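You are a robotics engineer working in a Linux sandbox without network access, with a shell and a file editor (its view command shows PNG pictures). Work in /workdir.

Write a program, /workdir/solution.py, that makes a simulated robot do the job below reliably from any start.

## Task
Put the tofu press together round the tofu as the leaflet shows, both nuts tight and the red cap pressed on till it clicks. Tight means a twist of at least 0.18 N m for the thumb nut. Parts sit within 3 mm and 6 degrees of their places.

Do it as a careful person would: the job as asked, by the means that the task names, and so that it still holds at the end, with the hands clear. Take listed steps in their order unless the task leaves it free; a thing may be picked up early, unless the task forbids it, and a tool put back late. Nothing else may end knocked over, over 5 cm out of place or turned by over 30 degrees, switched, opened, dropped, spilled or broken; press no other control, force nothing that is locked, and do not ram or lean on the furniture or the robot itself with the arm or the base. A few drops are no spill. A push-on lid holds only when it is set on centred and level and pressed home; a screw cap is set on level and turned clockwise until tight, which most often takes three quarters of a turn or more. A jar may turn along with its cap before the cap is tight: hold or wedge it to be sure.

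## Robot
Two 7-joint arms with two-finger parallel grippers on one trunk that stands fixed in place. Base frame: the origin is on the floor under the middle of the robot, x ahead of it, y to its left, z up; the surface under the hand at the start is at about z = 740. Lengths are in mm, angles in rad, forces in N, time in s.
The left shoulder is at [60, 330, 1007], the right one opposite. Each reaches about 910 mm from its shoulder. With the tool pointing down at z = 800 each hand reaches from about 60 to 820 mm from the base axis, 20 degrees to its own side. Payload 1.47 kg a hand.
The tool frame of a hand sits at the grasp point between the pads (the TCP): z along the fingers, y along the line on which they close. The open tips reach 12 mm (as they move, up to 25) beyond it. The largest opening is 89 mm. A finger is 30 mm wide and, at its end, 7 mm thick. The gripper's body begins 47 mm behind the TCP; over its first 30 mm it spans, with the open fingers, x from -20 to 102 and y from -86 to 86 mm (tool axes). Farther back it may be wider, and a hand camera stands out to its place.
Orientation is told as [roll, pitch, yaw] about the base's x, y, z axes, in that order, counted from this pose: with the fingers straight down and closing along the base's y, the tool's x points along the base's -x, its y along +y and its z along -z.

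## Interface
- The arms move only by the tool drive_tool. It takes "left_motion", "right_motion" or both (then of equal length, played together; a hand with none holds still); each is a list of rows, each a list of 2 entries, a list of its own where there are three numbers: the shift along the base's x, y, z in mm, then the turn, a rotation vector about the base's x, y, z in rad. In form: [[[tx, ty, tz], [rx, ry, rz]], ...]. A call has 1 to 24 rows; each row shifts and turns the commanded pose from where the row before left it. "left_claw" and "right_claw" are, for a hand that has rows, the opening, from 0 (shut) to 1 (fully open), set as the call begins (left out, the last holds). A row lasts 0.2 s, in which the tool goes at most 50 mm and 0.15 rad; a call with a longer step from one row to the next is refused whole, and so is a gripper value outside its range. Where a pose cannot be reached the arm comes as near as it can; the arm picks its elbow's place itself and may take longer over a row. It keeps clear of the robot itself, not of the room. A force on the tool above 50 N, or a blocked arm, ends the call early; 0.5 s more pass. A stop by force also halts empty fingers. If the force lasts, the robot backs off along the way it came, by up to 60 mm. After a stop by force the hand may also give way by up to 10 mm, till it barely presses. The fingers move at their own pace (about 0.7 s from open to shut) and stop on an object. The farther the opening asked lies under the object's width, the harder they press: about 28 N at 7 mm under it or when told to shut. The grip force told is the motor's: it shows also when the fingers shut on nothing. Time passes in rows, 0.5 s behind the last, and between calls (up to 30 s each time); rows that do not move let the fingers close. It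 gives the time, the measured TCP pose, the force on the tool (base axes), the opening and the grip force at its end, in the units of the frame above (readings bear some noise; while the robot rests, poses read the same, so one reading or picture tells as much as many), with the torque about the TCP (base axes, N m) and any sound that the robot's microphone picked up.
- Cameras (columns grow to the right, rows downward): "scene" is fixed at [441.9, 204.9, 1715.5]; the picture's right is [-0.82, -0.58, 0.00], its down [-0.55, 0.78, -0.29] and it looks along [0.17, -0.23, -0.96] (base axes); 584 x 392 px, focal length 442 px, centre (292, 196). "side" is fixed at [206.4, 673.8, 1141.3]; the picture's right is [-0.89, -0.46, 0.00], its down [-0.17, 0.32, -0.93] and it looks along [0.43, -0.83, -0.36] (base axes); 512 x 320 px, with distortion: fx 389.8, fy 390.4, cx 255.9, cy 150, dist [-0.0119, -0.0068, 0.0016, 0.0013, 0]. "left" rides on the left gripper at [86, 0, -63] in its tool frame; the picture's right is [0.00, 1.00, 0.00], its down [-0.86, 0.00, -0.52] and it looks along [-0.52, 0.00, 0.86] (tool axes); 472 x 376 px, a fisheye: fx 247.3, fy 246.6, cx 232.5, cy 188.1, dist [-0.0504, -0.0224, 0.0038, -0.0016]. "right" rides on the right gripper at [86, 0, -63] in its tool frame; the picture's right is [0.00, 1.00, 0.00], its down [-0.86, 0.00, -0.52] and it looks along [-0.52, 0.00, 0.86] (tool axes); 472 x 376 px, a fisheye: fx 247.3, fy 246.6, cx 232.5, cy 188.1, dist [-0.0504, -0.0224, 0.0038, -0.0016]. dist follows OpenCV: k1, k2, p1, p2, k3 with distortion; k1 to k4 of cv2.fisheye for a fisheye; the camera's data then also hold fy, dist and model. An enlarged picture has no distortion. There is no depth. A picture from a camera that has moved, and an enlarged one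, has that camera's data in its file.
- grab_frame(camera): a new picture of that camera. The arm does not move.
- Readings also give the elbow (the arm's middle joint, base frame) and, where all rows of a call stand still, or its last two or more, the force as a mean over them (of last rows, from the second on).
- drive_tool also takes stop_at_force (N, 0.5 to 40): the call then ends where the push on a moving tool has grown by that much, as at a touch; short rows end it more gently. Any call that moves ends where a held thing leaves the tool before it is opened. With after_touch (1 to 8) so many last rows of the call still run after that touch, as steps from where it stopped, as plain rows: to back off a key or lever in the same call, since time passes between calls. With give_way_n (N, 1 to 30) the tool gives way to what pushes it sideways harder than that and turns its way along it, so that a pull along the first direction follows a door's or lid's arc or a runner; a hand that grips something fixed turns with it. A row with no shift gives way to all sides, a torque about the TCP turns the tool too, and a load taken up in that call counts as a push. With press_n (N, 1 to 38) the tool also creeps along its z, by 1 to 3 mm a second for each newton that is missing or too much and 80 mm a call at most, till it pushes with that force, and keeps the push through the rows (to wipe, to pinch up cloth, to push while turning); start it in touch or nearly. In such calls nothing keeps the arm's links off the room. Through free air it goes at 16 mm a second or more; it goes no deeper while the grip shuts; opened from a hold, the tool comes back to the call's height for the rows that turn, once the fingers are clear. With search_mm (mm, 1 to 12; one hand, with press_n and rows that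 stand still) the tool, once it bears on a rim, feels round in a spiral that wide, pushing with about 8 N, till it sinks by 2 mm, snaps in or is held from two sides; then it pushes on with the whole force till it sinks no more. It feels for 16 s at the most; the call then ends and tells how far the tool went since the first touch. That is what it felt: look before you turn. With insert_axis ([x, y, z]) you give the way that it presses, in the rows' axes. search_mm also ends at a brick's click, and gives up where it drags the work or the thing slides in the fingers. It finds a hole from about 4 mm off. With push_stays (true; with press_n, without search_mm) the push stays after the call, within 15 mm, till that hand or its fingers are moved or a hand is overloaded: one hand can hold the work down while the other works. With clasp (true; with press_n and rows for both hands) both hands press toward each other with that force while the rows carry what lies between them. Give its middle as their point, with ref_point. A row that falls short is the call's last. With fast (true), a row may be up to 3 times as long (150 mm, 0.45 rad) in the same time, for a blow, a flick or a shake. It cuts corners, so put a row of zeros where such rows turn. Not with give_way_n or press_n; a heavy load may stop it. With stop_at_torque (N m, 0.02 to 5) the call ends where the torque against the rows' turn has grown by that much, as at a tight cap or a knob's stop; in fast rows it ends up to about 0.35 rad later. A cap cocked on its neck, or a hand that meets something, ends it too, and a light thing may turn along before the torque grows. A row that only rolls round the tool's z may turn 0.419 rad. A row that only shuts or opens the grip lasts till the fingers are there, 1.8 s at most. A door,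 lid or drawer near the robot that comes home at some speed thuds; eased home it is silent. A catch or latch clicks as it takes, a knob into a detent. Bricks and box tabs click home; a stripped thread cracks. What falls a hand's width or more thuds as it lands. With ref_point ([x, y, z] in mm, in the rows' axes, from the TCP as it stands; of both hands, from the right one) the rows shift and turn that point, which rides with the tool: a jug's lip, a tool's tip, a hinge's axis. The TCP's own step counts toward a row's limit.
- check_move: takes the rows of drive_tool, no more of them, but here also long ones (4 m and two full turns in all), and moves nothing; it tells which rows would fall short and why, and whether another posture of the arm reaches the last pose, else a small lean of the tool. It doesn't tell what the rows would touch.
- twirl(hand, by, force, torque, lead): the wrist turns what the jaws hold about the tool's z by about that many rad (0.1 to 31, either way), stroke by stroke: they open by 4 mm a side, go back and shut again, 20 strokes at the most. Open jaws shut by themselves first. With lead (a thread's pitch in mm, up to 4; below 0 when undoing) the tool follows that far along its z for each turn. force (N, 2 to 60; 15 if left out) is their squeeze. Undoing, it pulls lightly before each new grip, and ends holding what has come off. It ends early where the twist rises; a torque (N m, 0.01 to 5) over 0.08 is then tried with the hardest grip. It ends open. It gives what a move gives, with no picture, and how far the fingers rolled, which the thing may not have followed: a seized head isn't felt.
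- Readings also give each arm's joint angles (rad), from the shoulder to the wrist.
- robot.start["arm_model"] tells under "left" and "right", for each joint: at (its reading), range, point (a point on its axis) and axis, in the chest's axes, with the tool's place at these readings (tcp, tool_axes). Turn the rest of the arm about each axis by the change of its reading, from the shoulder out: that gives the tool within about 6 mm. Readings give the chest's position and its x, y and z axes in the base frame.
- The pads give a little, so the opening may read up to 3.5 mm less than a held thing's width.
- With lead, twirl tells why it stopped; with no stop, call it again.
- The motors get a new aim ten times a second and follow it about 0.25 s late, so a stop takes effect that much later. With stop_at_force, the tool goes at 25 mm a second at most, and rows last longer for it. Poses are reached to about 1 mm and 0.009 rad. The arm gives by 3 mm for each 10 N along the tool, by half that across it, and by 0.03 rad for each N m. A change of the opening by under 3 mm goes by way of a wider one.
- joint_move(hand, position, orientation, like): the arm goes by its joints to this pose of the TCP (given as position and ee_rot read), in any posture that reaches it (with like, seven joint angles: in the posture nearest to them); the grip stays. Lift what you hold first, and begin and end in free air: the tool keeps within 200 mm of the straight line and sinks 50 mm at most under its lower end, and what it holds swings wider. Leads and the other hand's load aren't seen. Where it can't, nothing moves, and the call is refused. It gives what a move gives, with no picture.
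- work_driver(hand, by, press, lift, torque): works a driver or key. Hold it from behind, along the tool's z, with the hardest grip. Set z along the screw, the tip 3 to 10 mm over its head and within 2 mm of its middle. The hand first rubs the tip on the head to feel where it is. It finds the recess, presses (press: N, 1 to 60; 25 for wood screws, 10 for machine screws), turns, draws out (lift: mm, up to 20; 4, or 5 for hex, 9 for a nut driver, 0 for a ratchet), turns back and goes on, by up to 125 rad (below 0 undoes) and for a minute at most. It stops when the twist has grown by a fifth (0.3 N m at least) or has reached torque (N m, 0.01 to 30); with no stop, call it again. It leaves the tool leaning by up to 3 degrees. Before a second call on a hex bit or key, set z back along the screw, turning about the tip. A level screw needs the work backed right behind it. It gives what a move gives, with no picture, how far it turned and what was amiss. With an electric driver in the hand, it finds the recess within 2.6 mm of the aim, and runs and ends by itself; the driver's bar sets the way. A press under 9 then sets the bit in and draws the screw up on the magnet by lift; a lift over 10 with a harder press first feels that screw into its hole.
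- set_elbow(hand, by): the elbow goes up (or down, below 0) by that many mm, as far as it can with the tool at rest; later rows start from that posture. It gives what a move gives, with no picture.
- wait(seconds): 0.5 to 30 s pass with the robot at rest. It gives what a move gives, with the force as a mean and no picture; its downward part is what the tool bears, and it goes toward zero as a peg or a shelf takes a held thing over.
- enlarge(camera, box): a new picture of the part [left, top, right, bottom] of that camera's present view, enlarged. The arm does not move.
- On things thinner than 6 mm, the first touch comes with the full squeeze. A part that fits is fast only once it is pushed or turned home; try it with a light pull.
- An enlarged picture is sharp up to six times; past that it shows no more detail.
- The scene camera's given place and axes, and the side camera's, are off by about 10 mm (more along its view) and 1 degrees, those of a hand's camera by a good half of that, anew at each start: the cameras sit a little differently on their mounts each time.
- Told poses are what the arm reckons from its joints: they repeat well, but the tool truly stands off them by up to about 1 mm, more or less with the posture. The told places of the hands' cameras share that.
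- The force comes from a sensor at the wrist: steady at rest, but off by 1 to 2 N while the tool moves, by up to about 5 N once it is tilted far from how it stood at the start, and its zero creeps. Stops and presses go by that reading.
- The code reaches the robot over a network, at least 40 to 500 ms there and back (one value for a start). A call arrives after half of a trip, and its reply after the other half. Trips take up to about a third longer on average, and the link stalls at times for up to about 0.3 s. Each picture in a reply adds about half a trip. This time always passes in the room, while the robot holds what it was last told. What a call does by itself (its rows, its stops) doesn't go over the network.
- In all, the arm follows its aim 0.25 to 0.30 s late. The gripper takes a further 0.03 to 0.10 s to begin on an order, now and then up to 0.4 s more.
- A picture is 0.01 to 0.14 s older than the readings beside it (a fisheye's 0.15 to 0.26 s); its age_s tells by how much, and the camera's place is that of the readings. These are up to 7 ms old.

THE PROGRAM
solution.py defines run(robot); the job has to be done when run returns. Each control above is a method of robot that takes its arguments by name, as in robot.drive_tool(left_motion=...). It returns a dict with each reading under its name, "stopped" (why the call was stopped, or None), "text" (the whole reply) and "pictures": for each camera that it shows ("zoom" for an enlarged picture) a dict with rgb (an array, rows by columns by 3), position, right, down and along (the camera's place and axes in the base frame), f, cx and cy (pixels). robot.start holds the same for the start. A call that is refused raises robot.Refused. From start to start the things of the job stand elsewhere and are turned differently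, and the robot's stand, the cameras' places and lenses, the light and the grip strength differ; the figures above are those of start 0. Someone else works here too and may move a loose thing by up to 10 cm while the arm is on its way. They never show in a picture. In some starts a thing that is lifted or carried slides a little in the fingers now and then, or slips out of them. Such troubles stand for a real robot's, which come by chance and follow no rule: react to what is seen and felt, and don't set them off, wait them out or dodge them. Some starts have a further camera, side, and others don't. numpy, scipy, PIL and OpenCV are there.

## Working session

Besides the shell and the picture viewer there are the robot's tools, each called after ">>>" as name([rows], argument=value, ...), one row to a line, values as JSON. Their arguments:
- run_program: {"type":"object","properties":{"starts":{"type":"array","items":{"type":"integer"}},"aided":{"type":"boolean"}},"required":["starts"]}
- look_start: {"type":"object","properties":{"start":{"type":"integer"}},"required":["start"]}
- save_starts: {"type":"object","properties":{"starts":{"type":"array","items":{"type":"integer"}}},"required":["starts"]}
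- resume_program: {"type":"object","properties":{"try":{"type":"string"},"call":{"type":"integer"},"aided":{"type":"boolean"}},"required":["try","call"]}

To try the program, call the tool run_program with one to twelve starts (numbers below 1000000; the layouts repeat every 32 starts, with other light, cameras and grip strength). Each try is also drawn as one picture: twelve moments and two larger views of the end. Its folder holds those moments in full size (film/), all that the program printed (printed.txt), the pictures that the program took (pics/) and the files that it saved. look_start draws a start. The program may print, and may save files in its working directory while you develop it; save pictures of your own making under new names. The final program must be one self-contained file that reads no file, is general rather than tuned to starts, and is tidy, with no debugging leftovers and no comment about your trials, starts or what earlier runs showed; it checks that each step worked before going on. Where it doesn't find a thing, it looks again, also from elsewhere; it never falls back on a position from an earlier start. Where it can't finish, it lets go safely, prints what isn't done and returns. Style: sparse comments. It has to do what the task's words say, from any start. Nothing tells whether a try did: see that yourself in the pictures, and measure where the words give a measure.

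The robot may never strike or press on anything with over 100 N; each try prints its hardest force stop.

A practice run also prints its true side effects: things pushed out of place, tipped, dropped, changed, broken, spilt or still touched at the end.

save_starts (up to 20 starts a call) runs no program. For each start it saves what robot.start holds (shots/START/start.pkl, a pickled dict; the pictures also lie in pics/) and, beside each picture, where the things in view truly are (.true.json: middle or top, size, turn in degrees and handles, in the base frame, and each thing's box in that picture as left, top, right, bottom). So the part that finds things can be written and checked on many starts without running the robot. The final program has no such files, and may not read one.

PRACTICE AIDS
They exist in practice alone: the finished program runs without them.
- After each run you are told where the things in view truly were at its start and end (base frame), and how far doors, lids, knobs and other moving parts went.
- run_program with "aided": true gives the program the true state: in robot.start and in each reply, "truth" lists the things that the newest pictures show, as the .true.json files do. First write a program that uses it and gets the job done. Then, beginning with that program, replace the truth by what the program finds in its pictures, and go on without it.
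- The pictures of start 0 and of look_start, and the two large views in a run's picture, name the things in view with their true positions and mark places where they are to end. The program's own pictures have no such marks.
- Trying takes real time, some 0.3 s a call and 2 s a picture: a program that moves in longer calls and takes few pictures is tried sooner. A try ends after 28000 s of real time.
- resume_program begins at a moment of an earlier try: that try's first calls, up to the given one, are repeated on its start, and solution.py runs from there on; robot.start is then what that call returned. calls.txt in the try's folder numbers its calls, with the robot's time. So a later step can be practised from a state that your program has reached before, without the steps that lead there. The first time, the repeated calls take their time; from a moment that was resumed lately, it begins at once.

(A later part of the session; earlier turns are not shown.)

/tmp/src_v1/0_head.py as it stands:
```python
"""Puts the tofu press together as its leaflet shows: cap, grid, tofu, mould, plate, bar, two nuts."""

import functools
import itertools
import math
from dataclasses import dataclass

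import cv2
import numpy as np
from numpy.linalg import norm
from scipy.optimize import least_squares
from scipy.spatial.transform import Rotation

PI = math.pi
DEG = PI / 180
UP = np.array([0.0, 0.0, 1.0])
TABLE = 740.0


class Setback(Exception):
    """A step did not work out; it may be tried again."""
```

```bash
cd /workdir && cat src/0_head.py src/a_geom.py src/b_parts.py
```

```text
"""Puts the tofu press together as its leaflet shows: cap, grid, tofu, mould, plate, bar, two nuts."""

import collections
import contextlib
import functools
import itertools
import math
from dataclasses import dataclass

import cv2
import numpy as np
from numpy.linalg import norm
from scipy import ndimage
from scipy.optimize import least_squares
from scipy.spatial.transform import Rotation

PI = math.pi
DEG = PI / 180
UP = np.array([0.0, 0.0, 1.0])
TABLE = 740.0


class Setback(Exception):
    """A step did not work out; it may be tried again."""


# ---------------------------------------------------------------- geometry

def frame(xyz=(0, 0, 0), rotvec=(0, 0, 0)):
    T = np.eye(4)
    T[:3, :3] = cv2.Rodrigues(np.array(rotvec, float))[0]
    T[:3, 3] = xyz
    return T


def flat(x, y, z, yaw=0.0):
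    return frame((x, y, z), (0, 0, yaw))


def inv(T):
    out = np.eye(4)
    out[:3, :3] = T[:3, :3].T
    out[:3, 3] = -T[:3, :3].T @ T[:3, 3]
    return out


def apply(T, points):
    return np.asarray(points, float) @ T[:3, :3].T + T[:3, 3]


def shifted(T, by):
    out = T.copy()
    out[:3, 3] += by
    return out


def raised(T, dz):
    return shifted(T, (0, 0, dz))


def turned(T, rotvec, about):
    return frame(about, rotvec) @ shifted(T, np.negative(about))


def turn_of(T):
    return Rotation.from_matrix(T[:3, :3]).as_rotvec()


def yaw_of(T):
    return math.atan2(T[1, 0], T[0, 0])


def tilt_of(T):
    return math.acos(np.clip(T[2, 2], -1, 1))


def wrap(angle, period=2 * PI):
    return (angle + period / 2) % period - period / 2


def unit(v):
    return v / np.maximum(norm(v, axis=-1, keepdims=True), 1e-9)


def rect(length, width, x=0.0, y=0.0, cut=0.0):
    a, b = length / 2, width / 2
    if cut:
        half = np.array([(a, cut - b), (a, b - cut), (a - cut, b), (cut - a, b)])
    else:
        half = np.array([(a, -b), (a, b)])
    return np.vstack([half, -half]) + (x, y)


def disc(diameter, x=0.0, y=0.0, sides=32):
    t = (np.arange(sides) + 0.5) * 2 * PI / sides
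    return np.c_[np.cos(t), np.sin(t)] * diameter / 2 / math.cos(PI / sides) + (x, y)


class Shape:
    """Convex solids, and points on the edges by which a camera can follow them."""

    def __init__(self, step=2.5):
        self.step = step
        self.solids, self.blocks, self.corners = [], [], []
        self.edges = np.zeros((0, 13))

    def edge(self, a, b, n1, n2, crease):
        count = max(1, int(norm(b - a) / self.step + 0.37))
        points = a + np.outer((np.arange(count) + 0.5) / count, b - a)
        rest = np.tile(np.r_[unit(b - a), n1, n2, crease], (count, 1))
        self.edges = np.vstack([self.edges, np.c_[points, rest]])

    def solid(self, *levels, crease=False, outline=True, opaque=True):
        """A solid through (outline, height) levels, from the bottom up."""
        rings = [np.c_[ring, np.full(len(ring), z)] for ring, z in levels]
        count = len(rings[0])
        faces = [np.tile(-UP, (count, 1))]
        faces += [unit(np.cross(np.roll(a, -1, 0) - a, b - a)) for a, b in zip(rings, rings[1:])]
        faces += [np.tile(UP, (count, 1))]
        for k, ring in enumerate(rings if outline else []):
            for i in range(count):
                self.edge(ring[i], ring[(i + 1) % count], faces[k][i], faces[k + 1][i], crease)
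                if k + 1 < len(rings):
                    self.edge(ring[i], rings[k + 1][i], faces[k + 1][i - 1], faces[k + 1][i], False)
        if opaque:
            normals = np.vstack([-UP, *faces[1:-1], UP])
            through = np.vstack([rings[0][0], *rings[:-1], rings[-1][0]])
            self.solids.append((normals, (normals * through).sum(1)))
            self.blocks.append(np.vstack(rings))
        if outline:
            self.corners.append(np.vstack(rings))
        return self

    def prism(self, ring, bottom, top, **options):
        return self.solid((ring, bottom), (ring, top), **options)

    def mark(self, ring, z, facing=1):
        """The rim of a hole in a level face."""
        ring = np.c_[ring, np.full(len(ring), z)]
        for a, b in zip(ring, np.roll(ring, -1, 0)):
            self.edge(a, b, UP * facing, UP * facing, True)
        return self

    def hides(self, points, eye, grow):
        hidden = np.zeros(len(points), bool)
        for normals, offsets in self.solids:
            room = offsets + grow - points @ normals.T
            rate = (eye - points) @ normals.T
            rate[np.abs(rate) < 1e-9] = 1e-9
            t = room / rate
            enter = np.maximum(np.where(rate < 0, t, 0).max(1), 0)
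            leave = np.minimum(np.where(rate > 0, t, 1).min(1), 1)
            hidden |= enter < leave
        return hidden

    def facing(self, eye):
        """Indices of the edge points that show from the eye."""
        e = self.edges
        ray = unit(eye - e[:, :3])
        a, b = (ray * e[:, 6:9]).sum(1), (ray * e[:, 9:12]).sum(1)
        index = np.flatnonzero((a * b < 0) | ((np.minimum(a, b) > 0.1) & (e[:, 12] > 0)))
        return index[~self.hides(e[index, :3], eye, -0.05)]


class Boxes:
    """Boxes (x0, x1, y0, y1, z0, z1) that stand for a body when clearances are reckoned."""

    def __init__(self, *boxes):
        limits = np.array(boxes, float).reshape(-1, 3, 2)
        self.middle, self.half = limits.mean(2), (limits[..., 1] - limits[..., 0]) / 2
        self.corners = np.array([list(itertools.product(*box)) for box in limits])
        self.points = np.vstack([np.linspace(a, b, int(norm(b - a) / 7) + 2) for box in self.corners
                                 for a, b in itertools.combinations(box, 2) if (a != b).sum() == 1])
        self.centre = (self.points.min(0) + self.points.max(0)) / 2
        self.radius = norm(self.points - self.centre, axis=1).max()

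    def lowest(self, pose):
        return apply(pose, self.corners)[..., 2].min()

    def distance(self, points):
        out = np.abs(points[:, None] - self.middle) - self.half
        return (norm(np.maximum(out, 0), axis=2) + np.minimum(out.max(2), 0)).min()

    def gap(self, other, relative):
        """Distance to another body that stands at the given pose relative to this one."""
        far = self.distance(apply(relative, [other.centre])) - other.radius
        if far > 60:
            return far
        return min(self.distance(apply(relative, other.points)),
                   other.distance(apply(inv(relative), self.corners.reshape(-1, 3))))


# ---------------------------------------------------------------- the things

# A tone is log(red / green), log(blue / green), log(green).
# A colour is a range of tones, from in shade to in glare, less the tone of the table's wood; and a tolerance.
WOOD = 0.29, -0.29, 4.2
WHITE = (-0.27, 0.22, 0.6), (-0.28, 0.24, 1.15), (0.055, 0.05, 0.3)
CREAM = (-0.22, 0.09, 0.35), (-0.25, 0.14, 1.0), (0.045, 0.04, 0.35)
PAPER = (-0.28, 0.21, 0.95), (-0.28, 0.21, 1.05), (0.09, 0.10, 0.28)
GREEN = (-0.95, -0.35, -0.1), (-0.52, 0.02, 0.6), (0.10, 0.12, 1.0)
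ORANGE = (0.12, -1.3, -0.3), (0.05, -0.6, 0.0), (0.13, 0.13, 1.0)
PALE_ORANGE = (-0.02, -0.6, 0.6), (-0.1, -0.1, 0.75), (0.04, 0.045, 0.35)
TAN = (-0.02, -0.28, 0.15), (-0.12, -0.04, 0.7), (0.038, 0.045, 0.55)
GREY = (-0.24, 0.21, -0.9), (-0.31, 0.29, 0.15), (0.075, 0.085, 0.3)
DARK_GREY = (-0.24, 0.22, -1.1), (-0.29, 0.28, -0.3), (0.08, 0.08, 0.35)
RED = (0.8, 0.02, -0.7), (0.3, 0.16, 0.2), (0.11, 0.12, 1.1)
BLUE = (-0.55, 0.66, -0.1), (-0.37, 0.47, 0.3), (0.10, 0.08, 0.8)

POSTS = (-88.0, 8.0), (88.0, 8.0)
RECESS = 0.0, 8.0
SPOUT = 50.2, -48.1
STUD_TOP = 135.0
PITCH = 1.25
NUT_WIDTH = 31.4


def block(length, width, bottom, top, bevel):
    narrow, full = rect(length - 2 * bevel, width - 2 * bevel, cut=0.3 * bevel), rect(length, width, cut=bevel)
    return (narrow, bottom), (full, bottom + bevel), (full, top - bevel), (narrow, top)


def centred(length, width, bottom, top, x=0.0, y=0.0):
    return x - length / 2, x + length / 2, y - width / 2, y + width / 2, bottom, top


def base_shape():
    shape = Shape(4).solid(*block(219.8, 134.8, 0, 30, 1.1)).mark(disc(7, *SPOUT), 40)
    for post in POSTS:
        shape.prism(disc(14, *post, 16), 30, 111).prism(disc(8, *post, 16), 111, STUD_TOP)
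    return shape


def grid_shape():
    shape = Shape().prism(rect(108, 49), 0, 16)
    for slot in range(8):
        shape.mark(rect(3, 34, 12 * slot - 42), 16).mark(rect(3, 34, 12 * slot - 42), 0, -1)
    return shape


def mould_shape():
    shape = Shape().prism(rect(117, 58), 0, 58, crease=True, opaque=False).mark(rect(112, 53), 58)
    for side in (-1, 1):
        shape.prism(rect(117, 2.5, 0, 27.75 * side), 0, 58, outline=False)
        shape.prism(rect(2.5, 58, 57.25 * side, 0), 0, 58, outline=False)
    return shape


def plate_shape():
    handle = rect(60, 24, cut=3)
    return Shape().prism(rect(108, 49), 0, 8).solid((handle, 7), (handle, 32), (rect(56, 20, cut=2), 34))


def drilled(shape, diameter, top, *places):
    for x in places:
        shape.mark(disc(diameter, x), top).mark(disc(diameter, x), 0, -1)
    return shape


@dataclass(frozen=True)
class Stance:
    """A way in which a part can lie. Turns are rotation vectors in degrees."""
    grip: float                 # height of the finger tips over its foot
    turn: tuple = (0, 0, 0)     # from upright
    tip: tuple = None           # turned so and let go, it comes to lie nearer to upright


@dataclass(eq=False)
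class Kind:
    name: str
    colour: tuple
    shape: Shape
    body: Boxes
    stances: tuple = (Stance(0),)
    period: float = PI
    two_faced: bool = False     # it is the same upside down
    squeeze: float = 12.0       # how far under its width the fingers are told to shut
    slide: float = 0.0          # how far from its middle they may take it
    lean: float = 0.0

    def stance(self, pose):
        """The stance nearest to a pose, and the look-alike of that pose that goes with it."""
        rolls = np.arange(0, 6.28, self.period)
        twins = [turned(flat(0, 0, 0, roll), (over, 0, 0), self.body.centre)
                 for over in (0, PI)[:1 + self.two_faced] for roll in rolls]
        return min(((stance, pose @ twin) for stance in self.stances for twin in twins),
                   key=lambda item: round(tilt_of(item[1] @ frame(rotvec=-np.radians(item[0].turn))), 4))

    def resting(self, pose):
        """The pose shifted so that the thing's middle is over the origin and its foot at height 0."""
        return shifted(pose, -np.r_[apply(pose, self.body.centre)[:2], self.body.lowest(pose)])


OVER, SIDEWAYS, ENDWAYS = (180, 0, 0), (90, 0, 0), (0, 90, 0)

BASE = Kind("base", WHITE, base_shape(),
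            Boxes(centred(220, 135, 0, 30), centred(10, 10, 30, 40, *SPOUT),
                  *(centred(13, 13, 30, 111, *post) for post in POSTS),
                  *(centred(8, 8, 111, STUD_TOP, *post) for post in POSTS)), period=2 * PI)
GRID = Kind("grid", GREEN, grid_shape(), Boxes(centred(108, 49, 0, 16)),
            (Stance(7.5), Stance(37, SIDEWAYS, (45, 0, 0)), Stance(85, ENDWAYS, (0, 70, 0))), two_faced=True, slide=36)
TOFU = Kind("tofu", CREAM, Shape().solid(*block(104, 45, 0, 36, 2)), Boxes(centred(104, 45, 0, 36)),
            (Stance(10), Stance(29, SIDEWAYS, (55, 0, 0)), Stance(70, ENDWAYS, (0, 70, 0))),
            two_faced=True, squeeze=1.6, slide=8)
MOULD = Kind("mould", ORANGE, mould_shape(), Boxes(centred(117, 58, 0, 58)),
             (Stance(33), Stance(48, SIDEWAYS, (56, 0, 0)), Stance(85, ENDWAYS, (0, 70, 0))),
             two_faced=True, slide=32)
PLATE = Kind("plate", GREEN, plate_shape(), Boxes(centred(108, 49, 0, 8), centred(60, 24, 8, 34)),
             (Stance(16), Stance(39, SIDEWAYS, (-45, 0, 0)), Stance(25, OVER, (38, 0, 0))), slide=20)
BAR = Kind("bar", TAN, drilled(Shape().prism(rect(205.8, 25.6), 0, 16), 9.4, 16, -88, 88),
           Boxes(centred(206, 26, 0, 16)), (Stance(3), Stance(17, SIDEWAYS, (45, 0, 0))), two_faced=True, slide=48)
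NUT = Kind("nut", GREY, drilled(Shape(1).prism(disc(NUT_WIDTH, sides=8), 6, 18).mark(disc(18), 0, -1)
                                .prism(disc(18, sides=16), 0, 6, outline=False), 8.5, 18, 0),
           Boxes(centred(NUT_WIDTH, NUT_WIDTH, 0, 18)),
           (Stance(6), Stance(3, ENDWAYS, (0, -75, 0)), Stance(2, OVER, (0, 80, 0))), period=PI / 4, slide=9)
CAP = Kind("cap", RED, Shape(1).solid((disc(20), 0), (disc(20), 18), (disc(16), 20)).mark(disc(12), 0, -1),
           Boxes(centred(20, 20, 0, 20)),
           (Stance(5), Stance(2, ENDWAYS, (0, -70, 0)), Stance(2, OVER, (0, 70, 0))), period=PI / 32, slide=10)
DISH = Kind("dish", BLUE, Shape(4).prism(rect(150, 95, cut=11), 0, 10), Boxes(centred(150, 95, 0, 10)))
LEAFLET = Kind("leaflet", PAPER, Shape(10).prism(rect(297, 420, 148.5), -3, 0),
               Boxes((0, 297, -210, 210, -60, 0)), period=2 * PI, lean=-62 * DEG)
```

```bash
cd /workdir && cat src/c_vision.py
```

```text
# ---------------------------------------------------------------- vision

def tones(image):
    log = np.log(np.asarray(image, np.float32) + 6)
    return np.dstack([log[..., 0] - log[..., 1], log[..., 2] - log[..., 1], log[..., 1]])


def usual_tone(tone, near, spread):
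    alike = tone[norm((tone - near)[..., :2], axis=2) < spread]
    return np.median(alike, axis=0) if len(alike) else np.array(near)


def told_pose(picture):
    axes = Rotation.from_matrix(np.c_[picture["right"], picture["down"], picture["along"]])
    return frame(picture["position"], axes.as_rotvec())


class Camera:
    def __init__(self, robot, name, box=(0, 0, 1, 1)):
        self.robot, self.name = robot, name
        first = robot.start["pictures"][name]
        self.focal, self.centre = first["f"], np.array([first["cx"], first["cy"]])
        self.size = np.array(first["rgb"].shape[1::-1])
        self.box = np.tile(self.size, 2) * box
        tone = tones(first["rgb"])
        self.wood = usual_tone(tone, usual_tone(tone, WOOD, 0.2), 0.1)
        self.mount, self.correction, self.calibrated = told_pose(first), np.eye(4), False

    def square(self, middle, half):
        half = np.clip(half, 32, self.size.min() / 2)
        middle = np.clip(middle, half, self.size - half)
        return np.r_[middle - half, middle + half]

    def fisheye_box(self, place, radius):
        ray = apply(inv(self.mount @ self.correction), place)
        return self.square(self.centre + self.focal * math.acos(unit(ray)[2]) * unit(ray[:2]),
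                           self.focal * math.atan2(radius, norm(ray)))

    def look(self, box=None):
        box = (self.box if box is None else box).astype(int).tolist()
        return View(self.robot.enlarge(camera=self.name, box=box)["pictures"]["zoom"], self)


class View:
    """A picture without distortion, and the pose of the camera that took it."""

    def __init__(self, picture, camera):
        self.image = cv2.GaussianBlur(np.asarray(picture["rgb"], np.float32), (0, 0), 0.8)
        self.mount = camera.mount
        self.pose = self.mount @ camera.correction @ inv(self.mount) @ told_pose(picture)
        self.focal = picture["f"]
        self.centre = np.array([picture["cx"], picture["cy"]]) - 0.5
        self.clear = np.pad(np.ones(np.array(self.image.shape[:2]) - 4, np.uint8), 2)
        self.grain = 2 + 1.5 * np.median(norm(self.image[:, 2:] - self.image[:, :-2], axis=2))
        tone = tones(self.image)
        self.tone = tone - np.r_[camera.wood[:2], usual_tone(tone, camera.wood, 0.15)[2]].astype(np.float32)

    def project(self, pose, points):
        q = apply(inv(self.pose) @ pose, points)
        return q[:, :2] / np.maximum(q[:, 2:], 5) * self.focal + self.centre

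    def on_level(self, pixel, z):
        ray = self.pose[:3, :3] @ np.r_[(pixel - self.centre) / self.focal, 1]
        return self.pose[:3, 3] + ray * (z - self.pose[2, 3]) / min(ray[2], -0.05)

    def scale(self, point):
        """Pixels to the millimetre at a point."""
        return self.focal / max(apply(inv(self.pose), point)[2], 40)

    def shows(self, pixels):
        return sample(self.clear, pixels[None], cv2.INTER_NEAREST)[0] > 0 if len(pixels) else np.zeros(0, bool)

    def cover(self, pose, solids, grow):
        """Leaves out of account what these convex solids hide."""
        for corners in solids:
            if apply(inv(self.pose) @ pose, corners)[:, 2].min() > 5:
                hull = cv2.convexHull(self.project(pose, corners).round().astype(np.int32))
                cv2.fillConvexPoly(self.clear, hull, 0)
                cv2.polylines(self.clear, [hull], True, 0, 1 + int(2 * grow * self.scale(apply(pose, corners[0]))))

    def likeness(self, colour):
        shade, glare, tolerance = np.array(colour, np.float32)
        tone, span = (self.tone - shade) / tolerance, (glare - shade) / tolerance
        nearest = np.clip(tone @ span / (span @ span), 0, 1)[..., None] * span
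        return np.clip(2 - norm(tone - nearest, axis=2), 0, 1)


def sample(image, pixels, how=cv2.INTER_CUBIC):
    return cv2.remap(image, pixels.astype(np.float32), None, how)


def match(view, alike, kind, pose, turns, reach):
    """Turns and shifts a thing's silhouette to where it covers its colour best. Gives score and pose."""
    middle = np.vstack(kind.shape.corners).mean(0)
    place = apply(pose, middle)
    size = norm(np.vstack(kind.shape.corners) - middle, axis=1).max() * view.scale(place)
    zoom, half, room = 36 / size, 56, int(reach * 36 / size) + 2
    origin = view.project(pose, [middle])[0]
    to_patch = np.c_[np.eye(2) * zoom, half + room - origin * zoom]
    patch = cv2.warpAffine((2 * alike - 1) * view.clear, to_patch, (2 * (half + room) + 1,) * 2)
    if kind in (MOULD, DISH):
        patch = cv2.morphologyEx(patch, cv2.MORPH_CLOSE, np.ones((27, 27)))
    best = -1.0, pose
    for turn in turns:
        trial = turned(pose, turn * UP, place)
        inside = np.zeros((2 * half + 1,) * 2, np.uint8)
        for corners in kind.shape.corners:
            outline = ((view.project(trial, corners) - origin) * zoom + half) * 16
            cv2.fillConvexPoly(inside, cv2.convexHull(outline.astype(np.int32)), 1, shift=4)
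        around = cv2.dilate(inside, np.ones((11, 11))) - inside
        kernel = (inside / max(inside.sum(), 1) - around / max(around.sum(), 1)) / 2
        _, score, _, at = cv2.minMaxLoc(cv2.matchTemplate(patch, kernel.astype(np.float32), cv2.TM_CCORR))
        if score > best[0]:
            best = score, shifted(trial, view.on_level(origin + (np.array(at) - room) / zoom, place[2]) - place)
    return best


def spot(view, kind, rest):
    """Where a thing that lies as in the pose rest may be in the picture: (score, pose), the best first."""
    alike = view.likeness(kind.colour)
    corners = apply(rest, np.vstack(kind.shape.corners))
    middle, extent = corners.mean(0), np.sort(np.ptp(corners[:, :2], axis=0))
    blobs = cv2.morphologyEx((alike > 0.5) * view.clear, cv2.MORPH_OPEN, np.ones((2, 2)))
    turns = np.arange(-2, 3) * 0.2 if kind is LEAFLET else np.arange(0, kind.period, min(0.2, 0.8 * extent[0] / extent[1]))
    found = []
    for left, top, width, height, area in cv2.connectedComponentsWithStats(blobs)[2][1:]:
        place = view.on_level(np.array([left + width / 2, top + height / 2]), middle[2])
        scale = view.scale(place)
        if area < 0.1 * extent.prod() * scale ** 2:
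            continue
        reach = extent[1] * scale
        seeds = [np.linspace(start, start + span, 2 * int(1 + span / reach / 1.6) + 1)[1::2]
                 for start, span in ((left, width), (top, height))]
        for seed in itertools.product(*seeds) if len(seeds[0]) * len(seeds[1]) < 20 else []:
            place = view.on_level(np.array(seed), middle[2])
            if 200 < place[0] < 1150 and abs(place[1]) < 800:
                pose = shifted(rest, place - middle)
                score, pose = match(view, alike, kind, pose, turns, reach)
                if score > 0.25:
                    found.append(match(view, alike, kind, pose, np.arange(-4, 5) * 0.04, reach / 4))
    return sorted(found, key=lambda item: -item[0])


def slotted(view, pose):
    """Whether a green thing at this pose shows the slots of the grid."""
    along, across = np.meshgrid(np.arange(-48, 48), np.arange(-14, 15, 2))
    pixels = view.project(pose, np.c_[along.ravel(), across.ravel(), np.full(along.size, 16)])
    shown = view.shows(pixels)
    light = sample(view.tone, pixels[None])[0, shown, 2]
    return shown.any() and abs(np.mean((light - light.mean()) * np.exp(2j * PI * along.ravel()[shown] / 12))) > 0.03


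def edge_offsets(view, shape, pose, reach, blockers=()):
    """For the edge points in sight: place, way across the edge, how far that way the picture has it, and if at all."""
    eye = apply(inv(pose), view.pose[:3, 3])
    edges = shape.edges[shape.facing(eye)]
    edges = edges[view.shows(view.project(pose, edges[:, :3]))]
    for other, at in blockers:
        into = inv(at) @ pose
        edges = edges[~other.hides(apply(into, edges[:, :3]), apply(into, eye), 0.8)]
    points, along = edges[:, :3], edges[:, 3:6]
    across = unit(np.cross(points - eye, along))
    if not len(points):
        return points, across, np.zeros(0), np.zeros(0, bool)
    pixels = view.project(pose, points)
    sideways = view.project(pose, points + across) - pixels
    onward = unit(view.project(pose, points + along) - pixels)[:, None]
    normal = onward[..., ::-1] * (-0.8, 0.8)
    steps = np.linspace(-1, 1, 41)
    spans = np.maximum(reach, 2.5 / norm(sideways, axis=1))
    line = pixels[:, None] + sideways[:, None] * np.outer(spans, steps)[..., None]
    contrast = norm(sum(sample(view.image, line + k * onward + normal) - sample(view.image, line + k * onward - normal)
                        for k in (-1.5, 0, 1.5)), axis=2) / 3
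    before, here, after = contrast[:, :-2], contrast[:, 1:-1], contrast[:, 2:]
    peaks = (here >= before) & (here > after) & (here > view.grain)
    best = np.arange(len(points)), (peaks * np.sqrt(here) * np.exp(-steps[1:-1] ** 2)).argmax(1)
    bend = np.minimum(before[best] - 2 * here[best] + after[best], -1e-6)
    offsets = spans * (steps[1:-1][best[1]] + 0.025 * np.clip((before[best] - after[best]) / bend, -1, 1))
    return points, across, offsets, peaks[best]


def slopes(pose, points, across):
    """How the offsets change with a shift and a turn in the frame that the pose is given in."""
    across = across @ pose[:3, :3].T
    return np.c_[across, np.cross(apply(pose, points), across)]


def solve(rows, offsets, doubt, so_far, noise):
    """A least-squares step that passes over outliers and minds how much each unknown is in doubt."""
    prior = 2 / np.square(doubt)
    step = np.zeros(len(prior))
    for _ in range(6):
        weighted = rows / (1 + ((offsets - rows @ step) / noise) ** 2)[:, None] ** 2
        step = np.linalg.solve(weighted.T @ rows + np.diag(prior), weighted.T @ offsets - prior * so_far)
    return step


# How much in doubt the shifts (mm) and turns (rad) of a thing are.
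LYING = 20, 20, 0.5, 0.002, 0.002, 0.5
LOOSE = 20, 20, 10, 0.02, 0.02, 0.5
AFAR = 20, 20, 30, 0.02, 0.02, 0.5
FALLEN = 5, 5, 5, 0.2, 0.2, 0.2
GRIPPED = 6, 0.5, 6, 0.01, 0.1, 0.02
PINCHED = 0.3, 0.3, 3, 0.005, 0.005, 0.005
STEADY = 0.3, 0.3, 0.2, 0.003, 0.003, 0.005


def refine(views, shape, pose, doubt, pivot, blockers):
    """Gives for each edge point in sight whether it agrees with its picture, and the pose."""
    moved = np.zeros(6)
    for span in np.geomspace(5, 1, 8):
        points, across, offsets, seen = map(np.concatenate, zip(*(edge_offsets(view, shape, pose, span, blockers)
                                                                  for view in views)))
        if seen.sum() < 25:
            return np.zeros(len(seen) + 1, bool), pose
        step = solve(slopes(inv(pivot) @ pose, points, across)[seen], offsets[seen], doubt, moved, 0.4 * span)
        pose = pivot @ frame(step[:3], step[3:]) @ inv(pivot) @ pose
        moved += step
    return seen & (np.abs(offsets) < 0.3 * len(views) ** 0.5 + 0.5 / views[0].scale(pose[:3, 3])), pose


def fit(views, shape, guesses, doubt=LYING, pivot=None, blockers=()):
    """Lays a shape's edges on those in the pictures. Gives the share of them that agree, and the pose."""
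    nudges = [n for n, d in zip(np.diag([7, 7, 7, 0.1, 0.1, 0.1]), doubt) if d > 0.7 * n.max()]
    best = 0.0, guesses[0]
    for nudge in [np.zeros(6), *nudges, *(-n for n in nudges)]:
        for guess in guesses:
            about = frame(guess[:3, 3]) if pivot is None else pivot
            start = about @ frame(nudge[:3], nudge[3:]) @ inv(about) @ guess
            agree, pose = refine(views, shape, start, doubt, about, blockers)
            if agree.mean() > best[0] + 0.02:
                best = agree.mean(), pose
        if best[0] > 0.93:
            break
    return best


def fit_camera(sightings):
    """How a hand's camera truly sits, and where a thing on the table is, from (view, seen pose) pairs."""
    def unpack(x):
        return frame(x[:3], x[3:6]), flat(x[6], x[7], TABLE, x[8])

    def misses(x):
        correction, pose = unpack(x)
        errors = [inv(pose) @ view.mount @ correction @ inv(view.mount) @ seen for view, seen in sightings]
        return np.r_[x[:3] / 8, x[3:6] / 0.012, np.ravel([(e[:3, 3] / 0.5, turn_of(e) / 0.004) for e in errors])]

    while len(sightings) >= 4:
        first = sightings[0][1]
        result = least_squares(misses, np.r_[np.zeros(6), first[:2, 3], yaw_of(first)], x_scale="jac", loss="soft_l1")
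        worst = np.abs(result.fun).reshape(-1, 6).max(1)
        if worst.max() < 8:
            return unpack(result.x)
        del sightings[worst[1:].argmax()]
    raise Setback("too few views of the base agree")


def colour_votes(view, kind):
    """For each pixel: 1 if it has the thing's colour, -1 if it has not, 0 if it is left out of account."""
    colours = {NUT: [DARK_GREY], MOULD: [ORANGE, PALE_ORANGE]}.get(kind, [kind.colour])
    return (2 * np.max([view.likeness(colour) for colour in colours], axis=0) - 1) * view.clear


def gather(views, kind, near):
    """The middle of the lump of a thing's colour on which several views agree, or None."""
    step, radius = 6, kind.body.radius
    points = np.mgrid[-180:181:step, -180:181:step, 6:160:step].transpose(1, 2, 3, 0) + (*near[:2], TABLE)
    votes = sum(sample(colour_votes(view, kind), view.project(np.eye(4), points.reshape(-1, 3))
                       .reshape(len(points), -1, 2), cv2.INTER_LINEAR) for view in views)
    filled = np.clip(votes.reshape(points.shape[:3]) - 1, 0, None)
    inner, outer = (ndimage.gaussian_filter(filled, k * radius / step, mode="constant") for k in (0.5, 1.2))
    middle = points.reshape(-1, 3)[(inner - 1.5 * outer).argmax()]
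    lump = filled * (norm(points - middle, axis=3) < 1.4 * radius)
    return np.tensordot(lump, points, 3) / lump.sum() if lump.sum() > radius else None


def tumbles(views, kind, middle, blockers):
    """Poses in any attitude in which a thing's silhouette covers its colour: (score, pose), the best first."""
    side, centre, radius = 80, kind.body.centre, kind.body.radius
    patches = []
    for view in views:
        pitch = 3 * radius * view.scale(middle) / side
        corner = view.project(np.eye(4), [middle])[0] - pitch * side / 2
        pixels = corner + pitch * np.dstack(np.meshgrid(range(side), range(side)))
        votes = sample(cv2.GaussianBlur(colour_votes(view, kind), (0, 0), pitch / 3), pixels, cv2.INTER_LINEAR)
        rays = np.c_[pixels.reshape(-1, 2) - view.centre, np.full(side * side, view.focal)]
        for other, at in blockers:
            into = inv(at) @ view.pose
            hidden = other.hides(apply(into, rays / view.scale(middle)), into[:3, 3], 0).reshape(side, side)
            votes[hidden & (votes < 0)] *= 0.3
        patches.append((view, corner, pitch, votes))
    total = sum(votes.clip(0).sum() for *_, votes in patches) + 1

    def rated(pose):
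        score = 0
        for view, corner, pitch, votes in patches:
            inside = np.zeros((side, side), np.uint8)
            for corners in kind.shape.blocks:
                outline = (view.project(pose, corners) - corner) * 16 / pitch
                cv2.fillConvexPoly(inside, cv2.convexHull(outline.astype(np.int32)), 1, shift=4)
            score += (votes * inside).sum()
        return score / total, pose

    def best(items, count):
        return sorted(items, key=lambda item: -item[0])[:count]

    chance = np.random.default_rng(0)
    found = [rated(turned(frame(middle - centre), turn, middle)) for turn in Rotation.random(400, 0).as_rotvec()]
    for count, spreads in ((40, np.geomspace(0.25, 0.08, 40)), (10, np.geomspace(0.12, 0.015, 120))):
        found = best(found, count)
        for spread, k in itertools.product(spreads, range(count)):
            shift, turn = chance.normal(0, spread, (2, 3)) * (chance.random((2, 3)) < 0.5)
            found[k], = best([found[k], rated(found[k][1] @ turned(frame(shift * radius / 2), 2 * turn, centre))], 1)
    return best(found, 10)
```

```bash
cd /workdir && cat src/d_arm.py src/e_table.py
```

```text
# ---------------------------------------------------------------- the arms

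DOWN = np.diag([-1.0, 1.0, -1.0, 1.0])
STILL = (0, 0, 0), (0, 0, 0)
PADS = 0, 0, 15
WIDEST = 88.9
STRETCH = 641.0     # from shoulder to wrist, with some in reserve


def tip(width):
    """How far the fingers reach beyond the TCP at this opening."""
    return math.sqrt(55 ** 2 - (width / 2 - 9) ** 2) - 30


@functools.lru_cache(None)
def hand_bodies(width):
    """The fingers, and the rest of the hand."""
    end, inner = tip(width), width / 2
    finger = [(-16, 16, inner, inner + thick, end - back, end - front)
              for thick, front, back in ((7, 0, 18), (14, 18, 40), (24, 40, 62))]
    knuckle = 60 + 0.3 * width
    return (Boxes(*finger, *((x0, x1, -y1, -y0, z0, z1) for x0, x1, y0, y1, z0, z1 in finger)),
            Boxes((-8, 8, -knuckle, knuckle, end - 100, end - 62), (-26, 26, -52, 52, -85, -47),
                  (-38, 38, -52, 52, -150, -85), (-56, -30, -17, 17, -122, -78), (74, 110, -17, 17, -96, -57),
                  (30, 80, -7, 7, -130, -85), (-48, 48, -48, 48, -290, -150)))


def swing_and_yaw(pose):
    axis = pose[:3, 2]
    swing = unit(np.cross(-UP, axis)) * math.acos(np.clip(-axis[2], -1, 1))
    return swing, yaw_of(frame(rotvec=-swing) @ pose @ DOWN)


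def tool_pose(position, yaw, swing=(0, 0, 0)):
    return frame(position, swing) @ flat(0, 0, 0, yaw) @ DOWN


def rows_between(poses):
    return [(b[:3, 3] - a[:3, 3], turn_of(b @ inv(a))) for a, b in zip(poses, poses[1:])]


class Arm:
    def __init__(self, robot, name):
        self.robot, self.name = robot, name
        self.side = 1 if name == "left" else -1
        self.shoulder = np.add(robot.start["chest position"], robot.start["arm_model"][name]["point"][0])
        self.camera = Camera(robot, name, (0.2, 0.21, 0.8, 0.91))
        self.load = self.held = None    # the thing in the fingers, and its pose in the tool's frame
        self.grasp = self.pose = None
        self.clicked = False
        self.read(robot.start)

    def read(self, reply):
        def own(key):
            return np.array(reply[f"{self.name}_{key}"], float)
        pose = frame(own("position"), Rotation.from_euler("xyz", own("ee_rot")).as_rotvec()) @ DOWN
        if self.pose is not None:
            self.camera.mount = pose @ inv(self.pose) @ self.camera.mount
        self.pose, self.joints = pose, own("joint angles")
        self.force, self.twist, self.elbow = own("wrist_force"), own("moment")[2], own("elbow")
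        self.width, self.squeeze = float(own("width")), float(own("grasp_force"))

    def bearing(self, point):
        return math.atan2(point[1] - self.shoulder[1], point[0] - self.shoulder[0])

    def winding(self, pose):
        """Roughly how far the last joint is from its lower stop at this pose."""
        return self.side * (swing_and_yaw(pose)[1] - self.bearing(pose[:3, 3])) % (2 * PI)

    def upright(self, position, winding):
        return tool_pose(position, self.bearing(position) + self.side * winding)

    def wrist(self, pose):
        flange, axis = apply(pose, (0, 0, -247)), pose[:3, 2]
        inward = self.shoulder - flange
        return flange + 76 * unit(inward - axis * (inward @ axis))

    def slack(self, pose):
        return STRETCH - norm(self.wrist(pose) - self.shoulder)

    def reaches(self, pose, lift=0.0):
        return min(self.slack(pose), self.slack(raised(pose, lift))) > 0 and 0.3 < self.winding(pose) < 5.8

    def drawn_in(self, pose):
        for _ in range(100):
            if self.slack(pose) > 0:
                break
            pose = shifted(pose, 3 * unit((self.shoulder - pose[:3, 3]) * (1, 1, 0)))
        return pose

    def course(self, goal, start=None):
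        """Poses on the straight way to the goal, turning the way that the last joint allows."""
        winding = self.winding(self.pose if start is None else start)
        if start is None:
            start, winding = self.pose, self.joints[6] + PI + wrap(winding - self.joints[6] - PI)
        a, b = (np.r_[pose[:3, 3], self.bearing(pose[:3, 3]) + self.side * wound, swing_and_yaw(pose)[0]]
                for pose, wound in ((start, winding), (goal, self.winding(goal))))
        count = max(norm((b - a)[:3]) / 35, norm((b - a)[3:]) / 0.135)
        return [tool_pose(v[:3], v[3], v[4:]) for v in np.linspace(a, b, int(count) + 2)]

    def can_pass(self, *poses):
        way = [self.pose]
        for start, goal in zip((None, *poses), poses):
            way += self.course(goal, start)[:0:-10][::-1]
        try:
            reply = self.robot.check_move(**{f"{self.name}_motion": np.array(rows_between(way)).tolist()})
        except self.robot.Refused:
            return False
        return not any("fall short" in key for key in reply)

    def drive(self, rows, **options):
        reply = self.robot.drive_tool(**{f"{self.name}_motion": np.array(rows, float).tolist()}, **options)
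        self.read(reply)
        self.clicked |= any(sound in str(reply.get("heard")) for sound in ("click", "snap"))
        stopped = reply["stopped"]
        if self.load and self.squeeze < 1:
            part = self.release()
            part.lose()
            raise Setback(f"the {part.kind.name} has slipped out of the {self.name} hand")
        if stopped and ("left the tool" in stopped or not any(key.startswith("stop_at") for key in options)):
            raise Setback(f"the {self.name} hand was stopped: {stopped.split(';')[0]}")
        return reply

    def droops(self):
        """The load's pose in the tool's frame, and those that it may swing to if it is held far from its middle."""
        lever = np.cross(apply(self.held, self.load.kind.body.centre) - PADS, -self.pose[2, :3])[1]
        return [turned(self.held, (0, math.copysign(swing, lever), 0), PADS)
                for swing in np.linspace(0, 0.8, 6 if abs(lever) > 38 else 1)]

    def release(self):
        part, self.load = self.load, None
        part.pose = self.pose @ self.held
        return part

    def lift_elbow(self):
        """Keeps the elbow over the line from shoulder to wrist, and so away from the walls."""
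        for _ in range(6):
            if abs(np.sin(self.joints[1:3]).prod()) < 0.2:
                break
            before = self.elbow
            self.read(self.robot.set_elbow(hand=self.name, by=200))
            if norm(self.elbow - before) < 3:
                break

    def wrist_flipped(self):
        return abs(self.joints[4]) > PI / 2 or self.joints[5] < 0

    def untwist(self, goal):
        """Goes by the joints to an upright pose near the shoulder, in the plain posture."""
        like = [-self.side * self.bearing(goal[:3, 3]), -0.8, 0, 2.6, 0, 1.4, self.winding(goal) - PI]
        angles = Rotation.from_rotvec(turn_of(goal @ DOWN)).as_euler("xyz")
        with contextlib.suppress(self.robot.Refused):
            self.read(self.robot.joint_move(hand=self.name, position=goal[:3, 3].tolist(),
                                            orientation=angles.tolist(), like=like))

    def sweep(self, poses):
        """Follows a long way in legs, with the elbow kept up."""
        start = self.bearing(self.pose[:3, 3])
        for _, (*leg,) in itertools.groupby(poses, lambda pose: int((self.bearing(pose[:3, 3]) - start) / 0.3)):
            self.lift_elbow()
            self.follow(leg, rest=2 * (leg[-1] is poses[-1]))

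    def follow(self, poses, rest=0, **options):
        rows = []
        for shift, turn in rows_between([self.pose, *poses]):
            count = int(max(norm(shift) / 49, norm(turn) / 0.149)) + 1
            rows += [(shift / count, turn / count)] * count
        rows += [STILL] * rest
        for first in range(0, len(rows), 24):
            if self.drive(rows[first:first + 24], **options)["stopped"]:
                raise Setback(f"the {self.name} hand met something on its way")

    def settle(self, goal, steps):
        """Comes down to the goal in steps, so that the scatter of the joints averages out."""
        self.follow([raised(goal, 2 * steps)], rest=2, stop_at_force=8)
        for step in range(steps):
            (shift, turn), = rows_between([self.pose, raised(goal, 2 * (steps - step))])
            gain = 1 if norm(shift) > 2 else 1 / (step + 2)
            self.drive([(gain * shift - 2 * UP, gain * turn), STILL])
        if norm(goal[:3, 3] - self.pose[:3, 3]) > 3:
            raise Setback(f"the {self.name} hand falls short of its aim")

    def feel(self, shift, force, step=1.0):
        """Goes that far, or till it meets this force."""
        count = int(norm(shift) / step) + 1
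        for first in range(0, count, 24):
            reply = self.drive([(shift / count, (0, 0, 0))] * min(24, count - first), stop_at_force=force)
            if reply["stopped"]:
                break
        return reply

    def stroke(self, way=1):
        """How far the wrist can still roll clockwise, or the other way."""
        return 2.65 + way * self.side * self.joints[6]

    def spin(self, angle, lead=0.0, **options):
        """Rolls the upright hand clockwise. Tells whether it was stopped."""
        count = int(abs(angle) / (0.14 if "ref_point" in options else 0.41)) + 1
        row = -UP * lead * angle / count / (2 * PI), -UP * angle / count
        return bool(self.drive([row] * count, **options)["stopped"])

    def grip(self, width):
        self.drive([STILL], **{f"{self.name}_claw": float(np.clip(width / WIDEST, 0, 1))})

    def rise(self, height):
        self.follow([self.drawn_in(raised(self.pose, dz)) for dz in np.linspace(0, height, int(height / 30) + 2)[1:]], 2)

    def mask(self, view, own):
        """Leaves this arm out of account in a picture."""
        fingers, rest = hand_bodies(round(self.width))
        view.cover(self.pose, fingers.corners, 1.5 if own and self.camera.calibrated else 8)
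        if not own:
            view.cover(self.pose, rest.corners, 8)
            cube = np.array(list(itertools.product((-50, 50), repeat=3)))
            joints = self.shoulder, self.elbow, self.wrist(self.pose), apply(self.pose, (0, 0, -247))
            view.cover(np.eye(4), [np.vstack([a + cube, b + cube]) for a, b in zip(joints, joints[1:])], 8)


# ---------------------------------------------------------------- what lies where

@dataclass(eq=False)
class Thing:
    kind: Kind
    seat: np.ndarray = None     # its place on the base
    entry: float = 0.0          # how far over that place it may first touch
    pose: np.ndarray = None
    lost_at: np.ndarray = None
    mounted: bool = False
    fast: bool = False          # it has clicked, or is screwed tight

    def lose(self):
        self.lost_at, self.pose, self.mounted = apply(self.pose, self.kind.body.centre), None, False

    def lies_plainly(self):
        """Whether it lies upright on the table, for all that is known."""
        if self.pose is None:
            return self.lost_at is None
        return tilt_of(self.pose) < 0.06 + abs(self.kind.lean) and self.pose[2, 3] < TABLE + 8


def differ(kind, a, b):
    """By how many millimetres and radians two poses of a thing differ."""
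    change = inv(a) @ b
    return norm(change[:3, 3]), max(abs(wrap(yaw_of(change), kind.period)) * (kind.period >= PI), tilt_of(change))


class Table:
    def __init__(self, robot):
        self.arms = Arm(robot, "left"), Arm(robot, "right")
        self.scene = Camera(robot, "scene")
        self.leaflet, self.base, self.dish = Thing(LEAFLET), Thing(BASE), Thing(DISH)
        self.parts = [Thing(kind, flat(*place, height), entry) for kind, place, height, entry in (
            (CAP, SPOUT, 30, 10), (GRID, RECESS, 24, 6), (TOFU, RECESS, 40, 0), (MOULD, RECESS, 30, 46),
            (PLATE, RECESS, 76, 12), (BAR, RECESS, 111, 24), (NUT, POSTS[0], 127, 8), (NUT, POSTS[1], 127, 8))]

    def standing(self, *without):
        without += tuple(arm.load for arm in self.arms)
        return [thing for thing in (self.leaflet, self.base, self.dish, *self.parts)
                if thing.pose is not None and thing not in without]

    def on_base(self):
        return [part for part in self.standing(self.leaflet, self.base, self.dish)
                if part.kind.body.lowest(part.pose) > TABLE + 20
                and norm(apply(inv(self.base.pose) @ part.pose, part.kind.body.centre)[:2] / (115, 72), np.inf) < 1]

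    def on_seat(self, part):
        """Whether a part sits in its place; a cap or a nut may still have to be made fast."""
        seat = self.base.pose @ part.seat
        rise = np.clip(part.pose[2, 3] - seat[2, 3], 0, part.entry * (part.kind in (CAP, NUT)))
        shift, turn = differ(part.kind, raised(seat, rise), part.pose)
        return shift < 2.7 and turn < 4 * DEG

    def put(self, thing, pose):
        if thing is self.base and thing.pose is not None:
            for part in self.on_base():
                part.pose = pose @ inv(thing.pose) @ part.pose
        thing.pose, thing.lost_at = pose, None

    def pair_nuts(self):
        """Gives the left nut to the left stud."""
        a, b = self.parts[-2:]
        if all(nut.pose is not None and nut.lies_plainly() for nut in (a, b)):
            if (a.pose - b.pose)[1, 3] * (self.base.pose @ (a.seat - b.seat))[1, 3] < 0:
                a.seat, b.seat = b.seat, a.seat

    def gap(self, body, pose, *without):
        return min((thing.kind.body.gap(body, inv(thing.pose) @ pose) for thing in self.standing(*without)), default=99)

    def neighbours(self, part, within):
        gaps = {other: other.kind.body.gap(part.kind.body, inv(other.pose) @ part.pose) for other in self.standing(part)}
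        return sorted((other for other in gaps if gaps[other] < within), key=gaps.get)

    def room(self, arm, pose, width, *without):
        """Free space round hand and forearm. The fingers get by with a third as much."""
        fingers, rest = hand_bodies(round(width))
        if fingers.lowest(pose) < TABLE + 1:
            return 0
        wrist = arm.wrist(pose)
        forearm = wrist + np.outer((0, 70, 140), unit(arm.shoulder - wrist))
        return min(3 * self.gap(fingers, pose, *without), self.gap(rest, pose, *without),
                   rest.lowest(pose) - TABLE, wrist[2] - 70 - TABLE,
                   *(t.kind.body.distance(apply(inv(t.pose), forearm)) - 70 for t in self.standing(*without)))

    def skyline(self, cell, margin):
        """A map of how high things stand, indexed by x / cell and (y + 1000) / cell."""
        heights = np.zeros((2000 // cell,) * 2, np.float32)
        boxes = [box for thing in self.standing() for box in apply(thing.pose, thing.kind.body.corners)]
        for box in sorted(boxes, key=lambda box: box[:, 2].max()):
            outline = ((box[:, 1::-1] + (1000, 0)) / cell).round().astype(np.int32)
            cv2.fillConvexPoly(heights, cv2.convexHull(outline), box[:, 2].max() - TABLE)
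        return cv2.dilate(heights, cv2.getStructuringElement(cv2.MORPH_ELLIPSE, (2 * margin // cell + 1,) * 2))

    def look(self, camera, box=None):
        view = camera.look(box)
        for arm in self.arms:
            arm.mask(view, own=arm.camera is camera)
        return view

    def blockers(self, thing, guess=None):
        """(shape, pose) of all that may hide a thing. What is on the base goes along with a guess at its pose."""
        riding = self.on_base() if thing is self.base and thing.pose is not None else []
        return ([(other.kind.shape, guess @ inv(thing.pose) @ other.pose if other in riding else other.pose)
                 for other in self.standing(thing, self.dish, self.leaflet)]
                + [(arm.load.kind.shape, arm.pose @ arm.held) for arm in self.arms if arm.load])

    def measure(self, views, thing, guesses, doubt=LYING):
        return fit(views, thing.kind.shape, guesses, doubt, blockers=self.blockers(thing, guesses[0]))

    def follow(self, views, thing, least=0.8):
        """Measures a thing anew if it shows about where it was."""
        share, pose = self.measure(views, thing, [thing.pose])
        if share > least:
            self.put(thing, pose)
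        return share > least

    def candidates(self, view, thing):
        taken = [other.pose for other in self.standing(thing) if other.kind.colour is thing.kind.colour]
        poses = []
        for score, pose in spot(view, thing.kind, frame((0, 0, TABLE), (0, thing.kind.lean, 0))):
            if score > 0.35 and all(norm((pose - other)[:2, 3]) > 25 for other in poses + taken):
                poses.append(pose)
        if self.dish.pose is not None and thing in self.parts:
            poses = [raised(p, 4 * (DISH.body.distance(apply(inv(self.dish.pose), [p[:3, 3]])) < 3)) for p in poses]
        return poses[:3]

    def identify(self, view, thing, pose, doubt=LYING):
        """The exact pose of a thing that seems to be about there, or None if it is something else."""
        share, pose = self.measure([view], thing, [pose], doubt)
        if thing is self.base and share < 0.93:
            share, pose = max((self.measure([view], thing, [pose @ flat(0, 0, 0, turn)], doubt) for turn in (0, PI)),
                              key=lambda item: item[0])
        if thing.kind.colour is GREEN and slotted(view, pose) != (thing.kind is GRID):
            return None
        return pose if share > (0.72 if thing is self.base else 0.65) else None

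    def find(self, views, thing):
        """Looks for a thing in a hand's pictures."""
        if thing.pose is not None and self.follow(views, thing):
            return True
        for pose in self.candidates(views[0], thing) if thing.lies_plainly() else []:
            pose = self.identify(views[0], thing, pose)
            if pose is not None:
                self.put(thing, pose)
                return True
        return thing.pose is not None and self.follow(views, thing, 0.65)

    def close_up(self, view, kind, pose):
        pixels = view.project(pose, np.vstack(kind.shape.corners))
        box = self.scene.square((pixels.min(0) + pixels.max(0)) / 2, 0.6 * np.ptp(pixels, axis=0).max())
        return self.look(self.scene, box)

    def survey(self):
        """Brings all that the scene camera shows up to date. Gives the things that it saw."""
        view, seen = self.look(self.scene), []
        for thing in (self.leaflet, self.base, self.dish, *self.parts)[:None if self.scene.calibrated else 2]:
            if thing.mounted or any(thing is arm.load for arm in self.arms):
                continue
            if thing.lies_plainly() and self.find_from_afar(view, thing):
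                seen.append(thing)
            if thing.pose is not None and thing is not self.dish and (thing in seen or thing is self.leaflet):
                view.cover(thing.pose, thing.kind.shape.corners, 2)
        return seen

    def find_from_afar(self, view, thing):
        guesses = self.candidates(view, thing)
        for guess in guesses if thing.pose is not None else []:
            turn = wrap(yaw_of(guess) - yaw_of(thing.pose), PI)
            if norm((guess - thing.pose)[:2, 3]) < 14 and (abs(turn) < 0.15 or thing.kind.period < PI):
                return True
        if thing.pose is not None and view.shows(view.project(thing.pose, thing.kind.body.points)).mean() < 0.8:
            return False
        for guess in guesses:
            if thing in (self.leaflet, self.dish):
                pose = fit([view], thing.kind.shape, [guess])[1]
            else:
                pose = self.identify(self.close_up(view, thing.kind, guess), thing, guess, AFAR)
                if pose is None:
                    continue
                pose = flat(*view.on_level(view.project(pose, [(0, 0, 0)])[0], guess[2, 3]), yaw_of(pose))
            self.put(thing, pose)
            return True
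        return False

    def align_scene(self):
        """Corrects the scene camera's pose, so that it sees the base where a hand measured it."""
        view = self.look(self.scene)
        self.scene.calibrated = True
        for guess in self.candidates(view, self.base):
            guess = flat(*guess[:3, 3], yaw_of(self.base.pose))
            share, seen = fit([self.close_up(view, BASE, guess)], BASE.shape, [guess], AFAR)
            if share > 0.6:
                self.scene.correction = inv(view.mount) @ self.base.pose @ inv(seen) @ view.mount
                self.leaflet.pose = None
                return

    def without_lookalikes(self, views, part):
        """The views, with the other things that could pass for this part left out of account."""
        views = list(views)
        for view, other in itertools.product(views, self.standing(part)):
            alike = other.kind.colour is part.kind.colour or (part.kind, other.kind) == (MOULD, BAR)
            if other is self.leaflet or alike and (other.fast or not other.mounted):
                view.cover(other.pose, other.kind.shape.corners, 2)
            elif other is self.base and part.kind is NUT:
                view.cover(other.pose, BASE.shape.corners[1:], 1)
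        return views

    def patches(self, view, part):
        """Places where a picture shows a patch that could be this part, however it lies; the likeliest first."""
        view, = self.without_lookalikes([view], part)
        blobs = cv2.morphologyEx((colour_votes(view, part.kind) > 0).astype(np.uint8), cv2.MORPH_OPEN, np.ones((2, 2)))
        _, _, stats, middles = cv2.connectedComponentsWithStats(blobs)
        face, found = np.ptp(part.kind.body.points, axis=0)[:2].prod(), []
        for area, middle in zip(stats[1:, 4], middles[1:]):
            place = view.on_level(middle, TABLE + 20)
            size = area / view.scale(place) ** 2 / face
            if 0.12 < size < 2.5 and 220 < place[0] < 1000 and abs(place[1]) < 650:
                found.append((abs(math.log(size)) + (0 if part.lost_at is None else norm(place - part.lost_at) / 120), place))
        return [place for _, place in sorted(found, key=lambda item: item[0])][:3]

    def make_out(self, views, part, middle):
        """Finds how a part lies, whichever way up, from close views of it. Tells whether that worked."""
        kind, centre, blockers, found = part.kind, part.kind.body.centre, self.blockers(part), []
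        views = self.without_lookalikes(views, part)
        guesses = [pose for score, pose in tumbles(views, kind, middle, blockers) if score > 0.3]
        twists = (PI, 0, 0), (PI / 2, 0, 0), (-PI / 2, 0, 0), (0, 0, kind.period / 2)
        guesses += [pose @ turned(np.eye(4), twist, centre) for pose in guesses[:3] for twist in twists]
        guesses += [flat(*middle, k * kind.period / 3) @ frame(rotvec=(over, 0, 0)) @ frame(-centre)
                    for over in (0, PI) for k in range(3 * (kind.period < PI))]
        for guess in guesses:
            agree, pose = refine(views, kind.shape, guess, FALLEN, frame(apply(guess, centre)), blockers)
            afloat = abs(min(kind.body.lowest(pose) - TABLE, max(0, self.gap(kind.body, pose, part)))) > 3
            if agree.mean() > 0.68 + 0.15 * afloat:
                found.append(((agree.sum() - (~agree).sum()) / (1 + afloat), pose))
        if found:
            self.put(part, self.settled(part, max(found, key=lambda item: item[0])[1]))
        return bool(found)

    def settled(self, part, pose):
        """A measured pose, made level if it nearly is."""
        stance, pose = part.kind.stance(pose)
        up = (pose @ frame(rotvec=-np.radians(stance.turn)))[:3, 2]
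        if up[2] > math.cos(0.02 + 1.5 / part.kind.body.radius):
            pose = turned(pose, np.cross(up, UP), apply(pose, part.kind.body.centre))
            gap = part.kind.body.lowest(pose) - TABLE
            pose = raised(pose, -gap * (gap < 2.5))
        return pose
```

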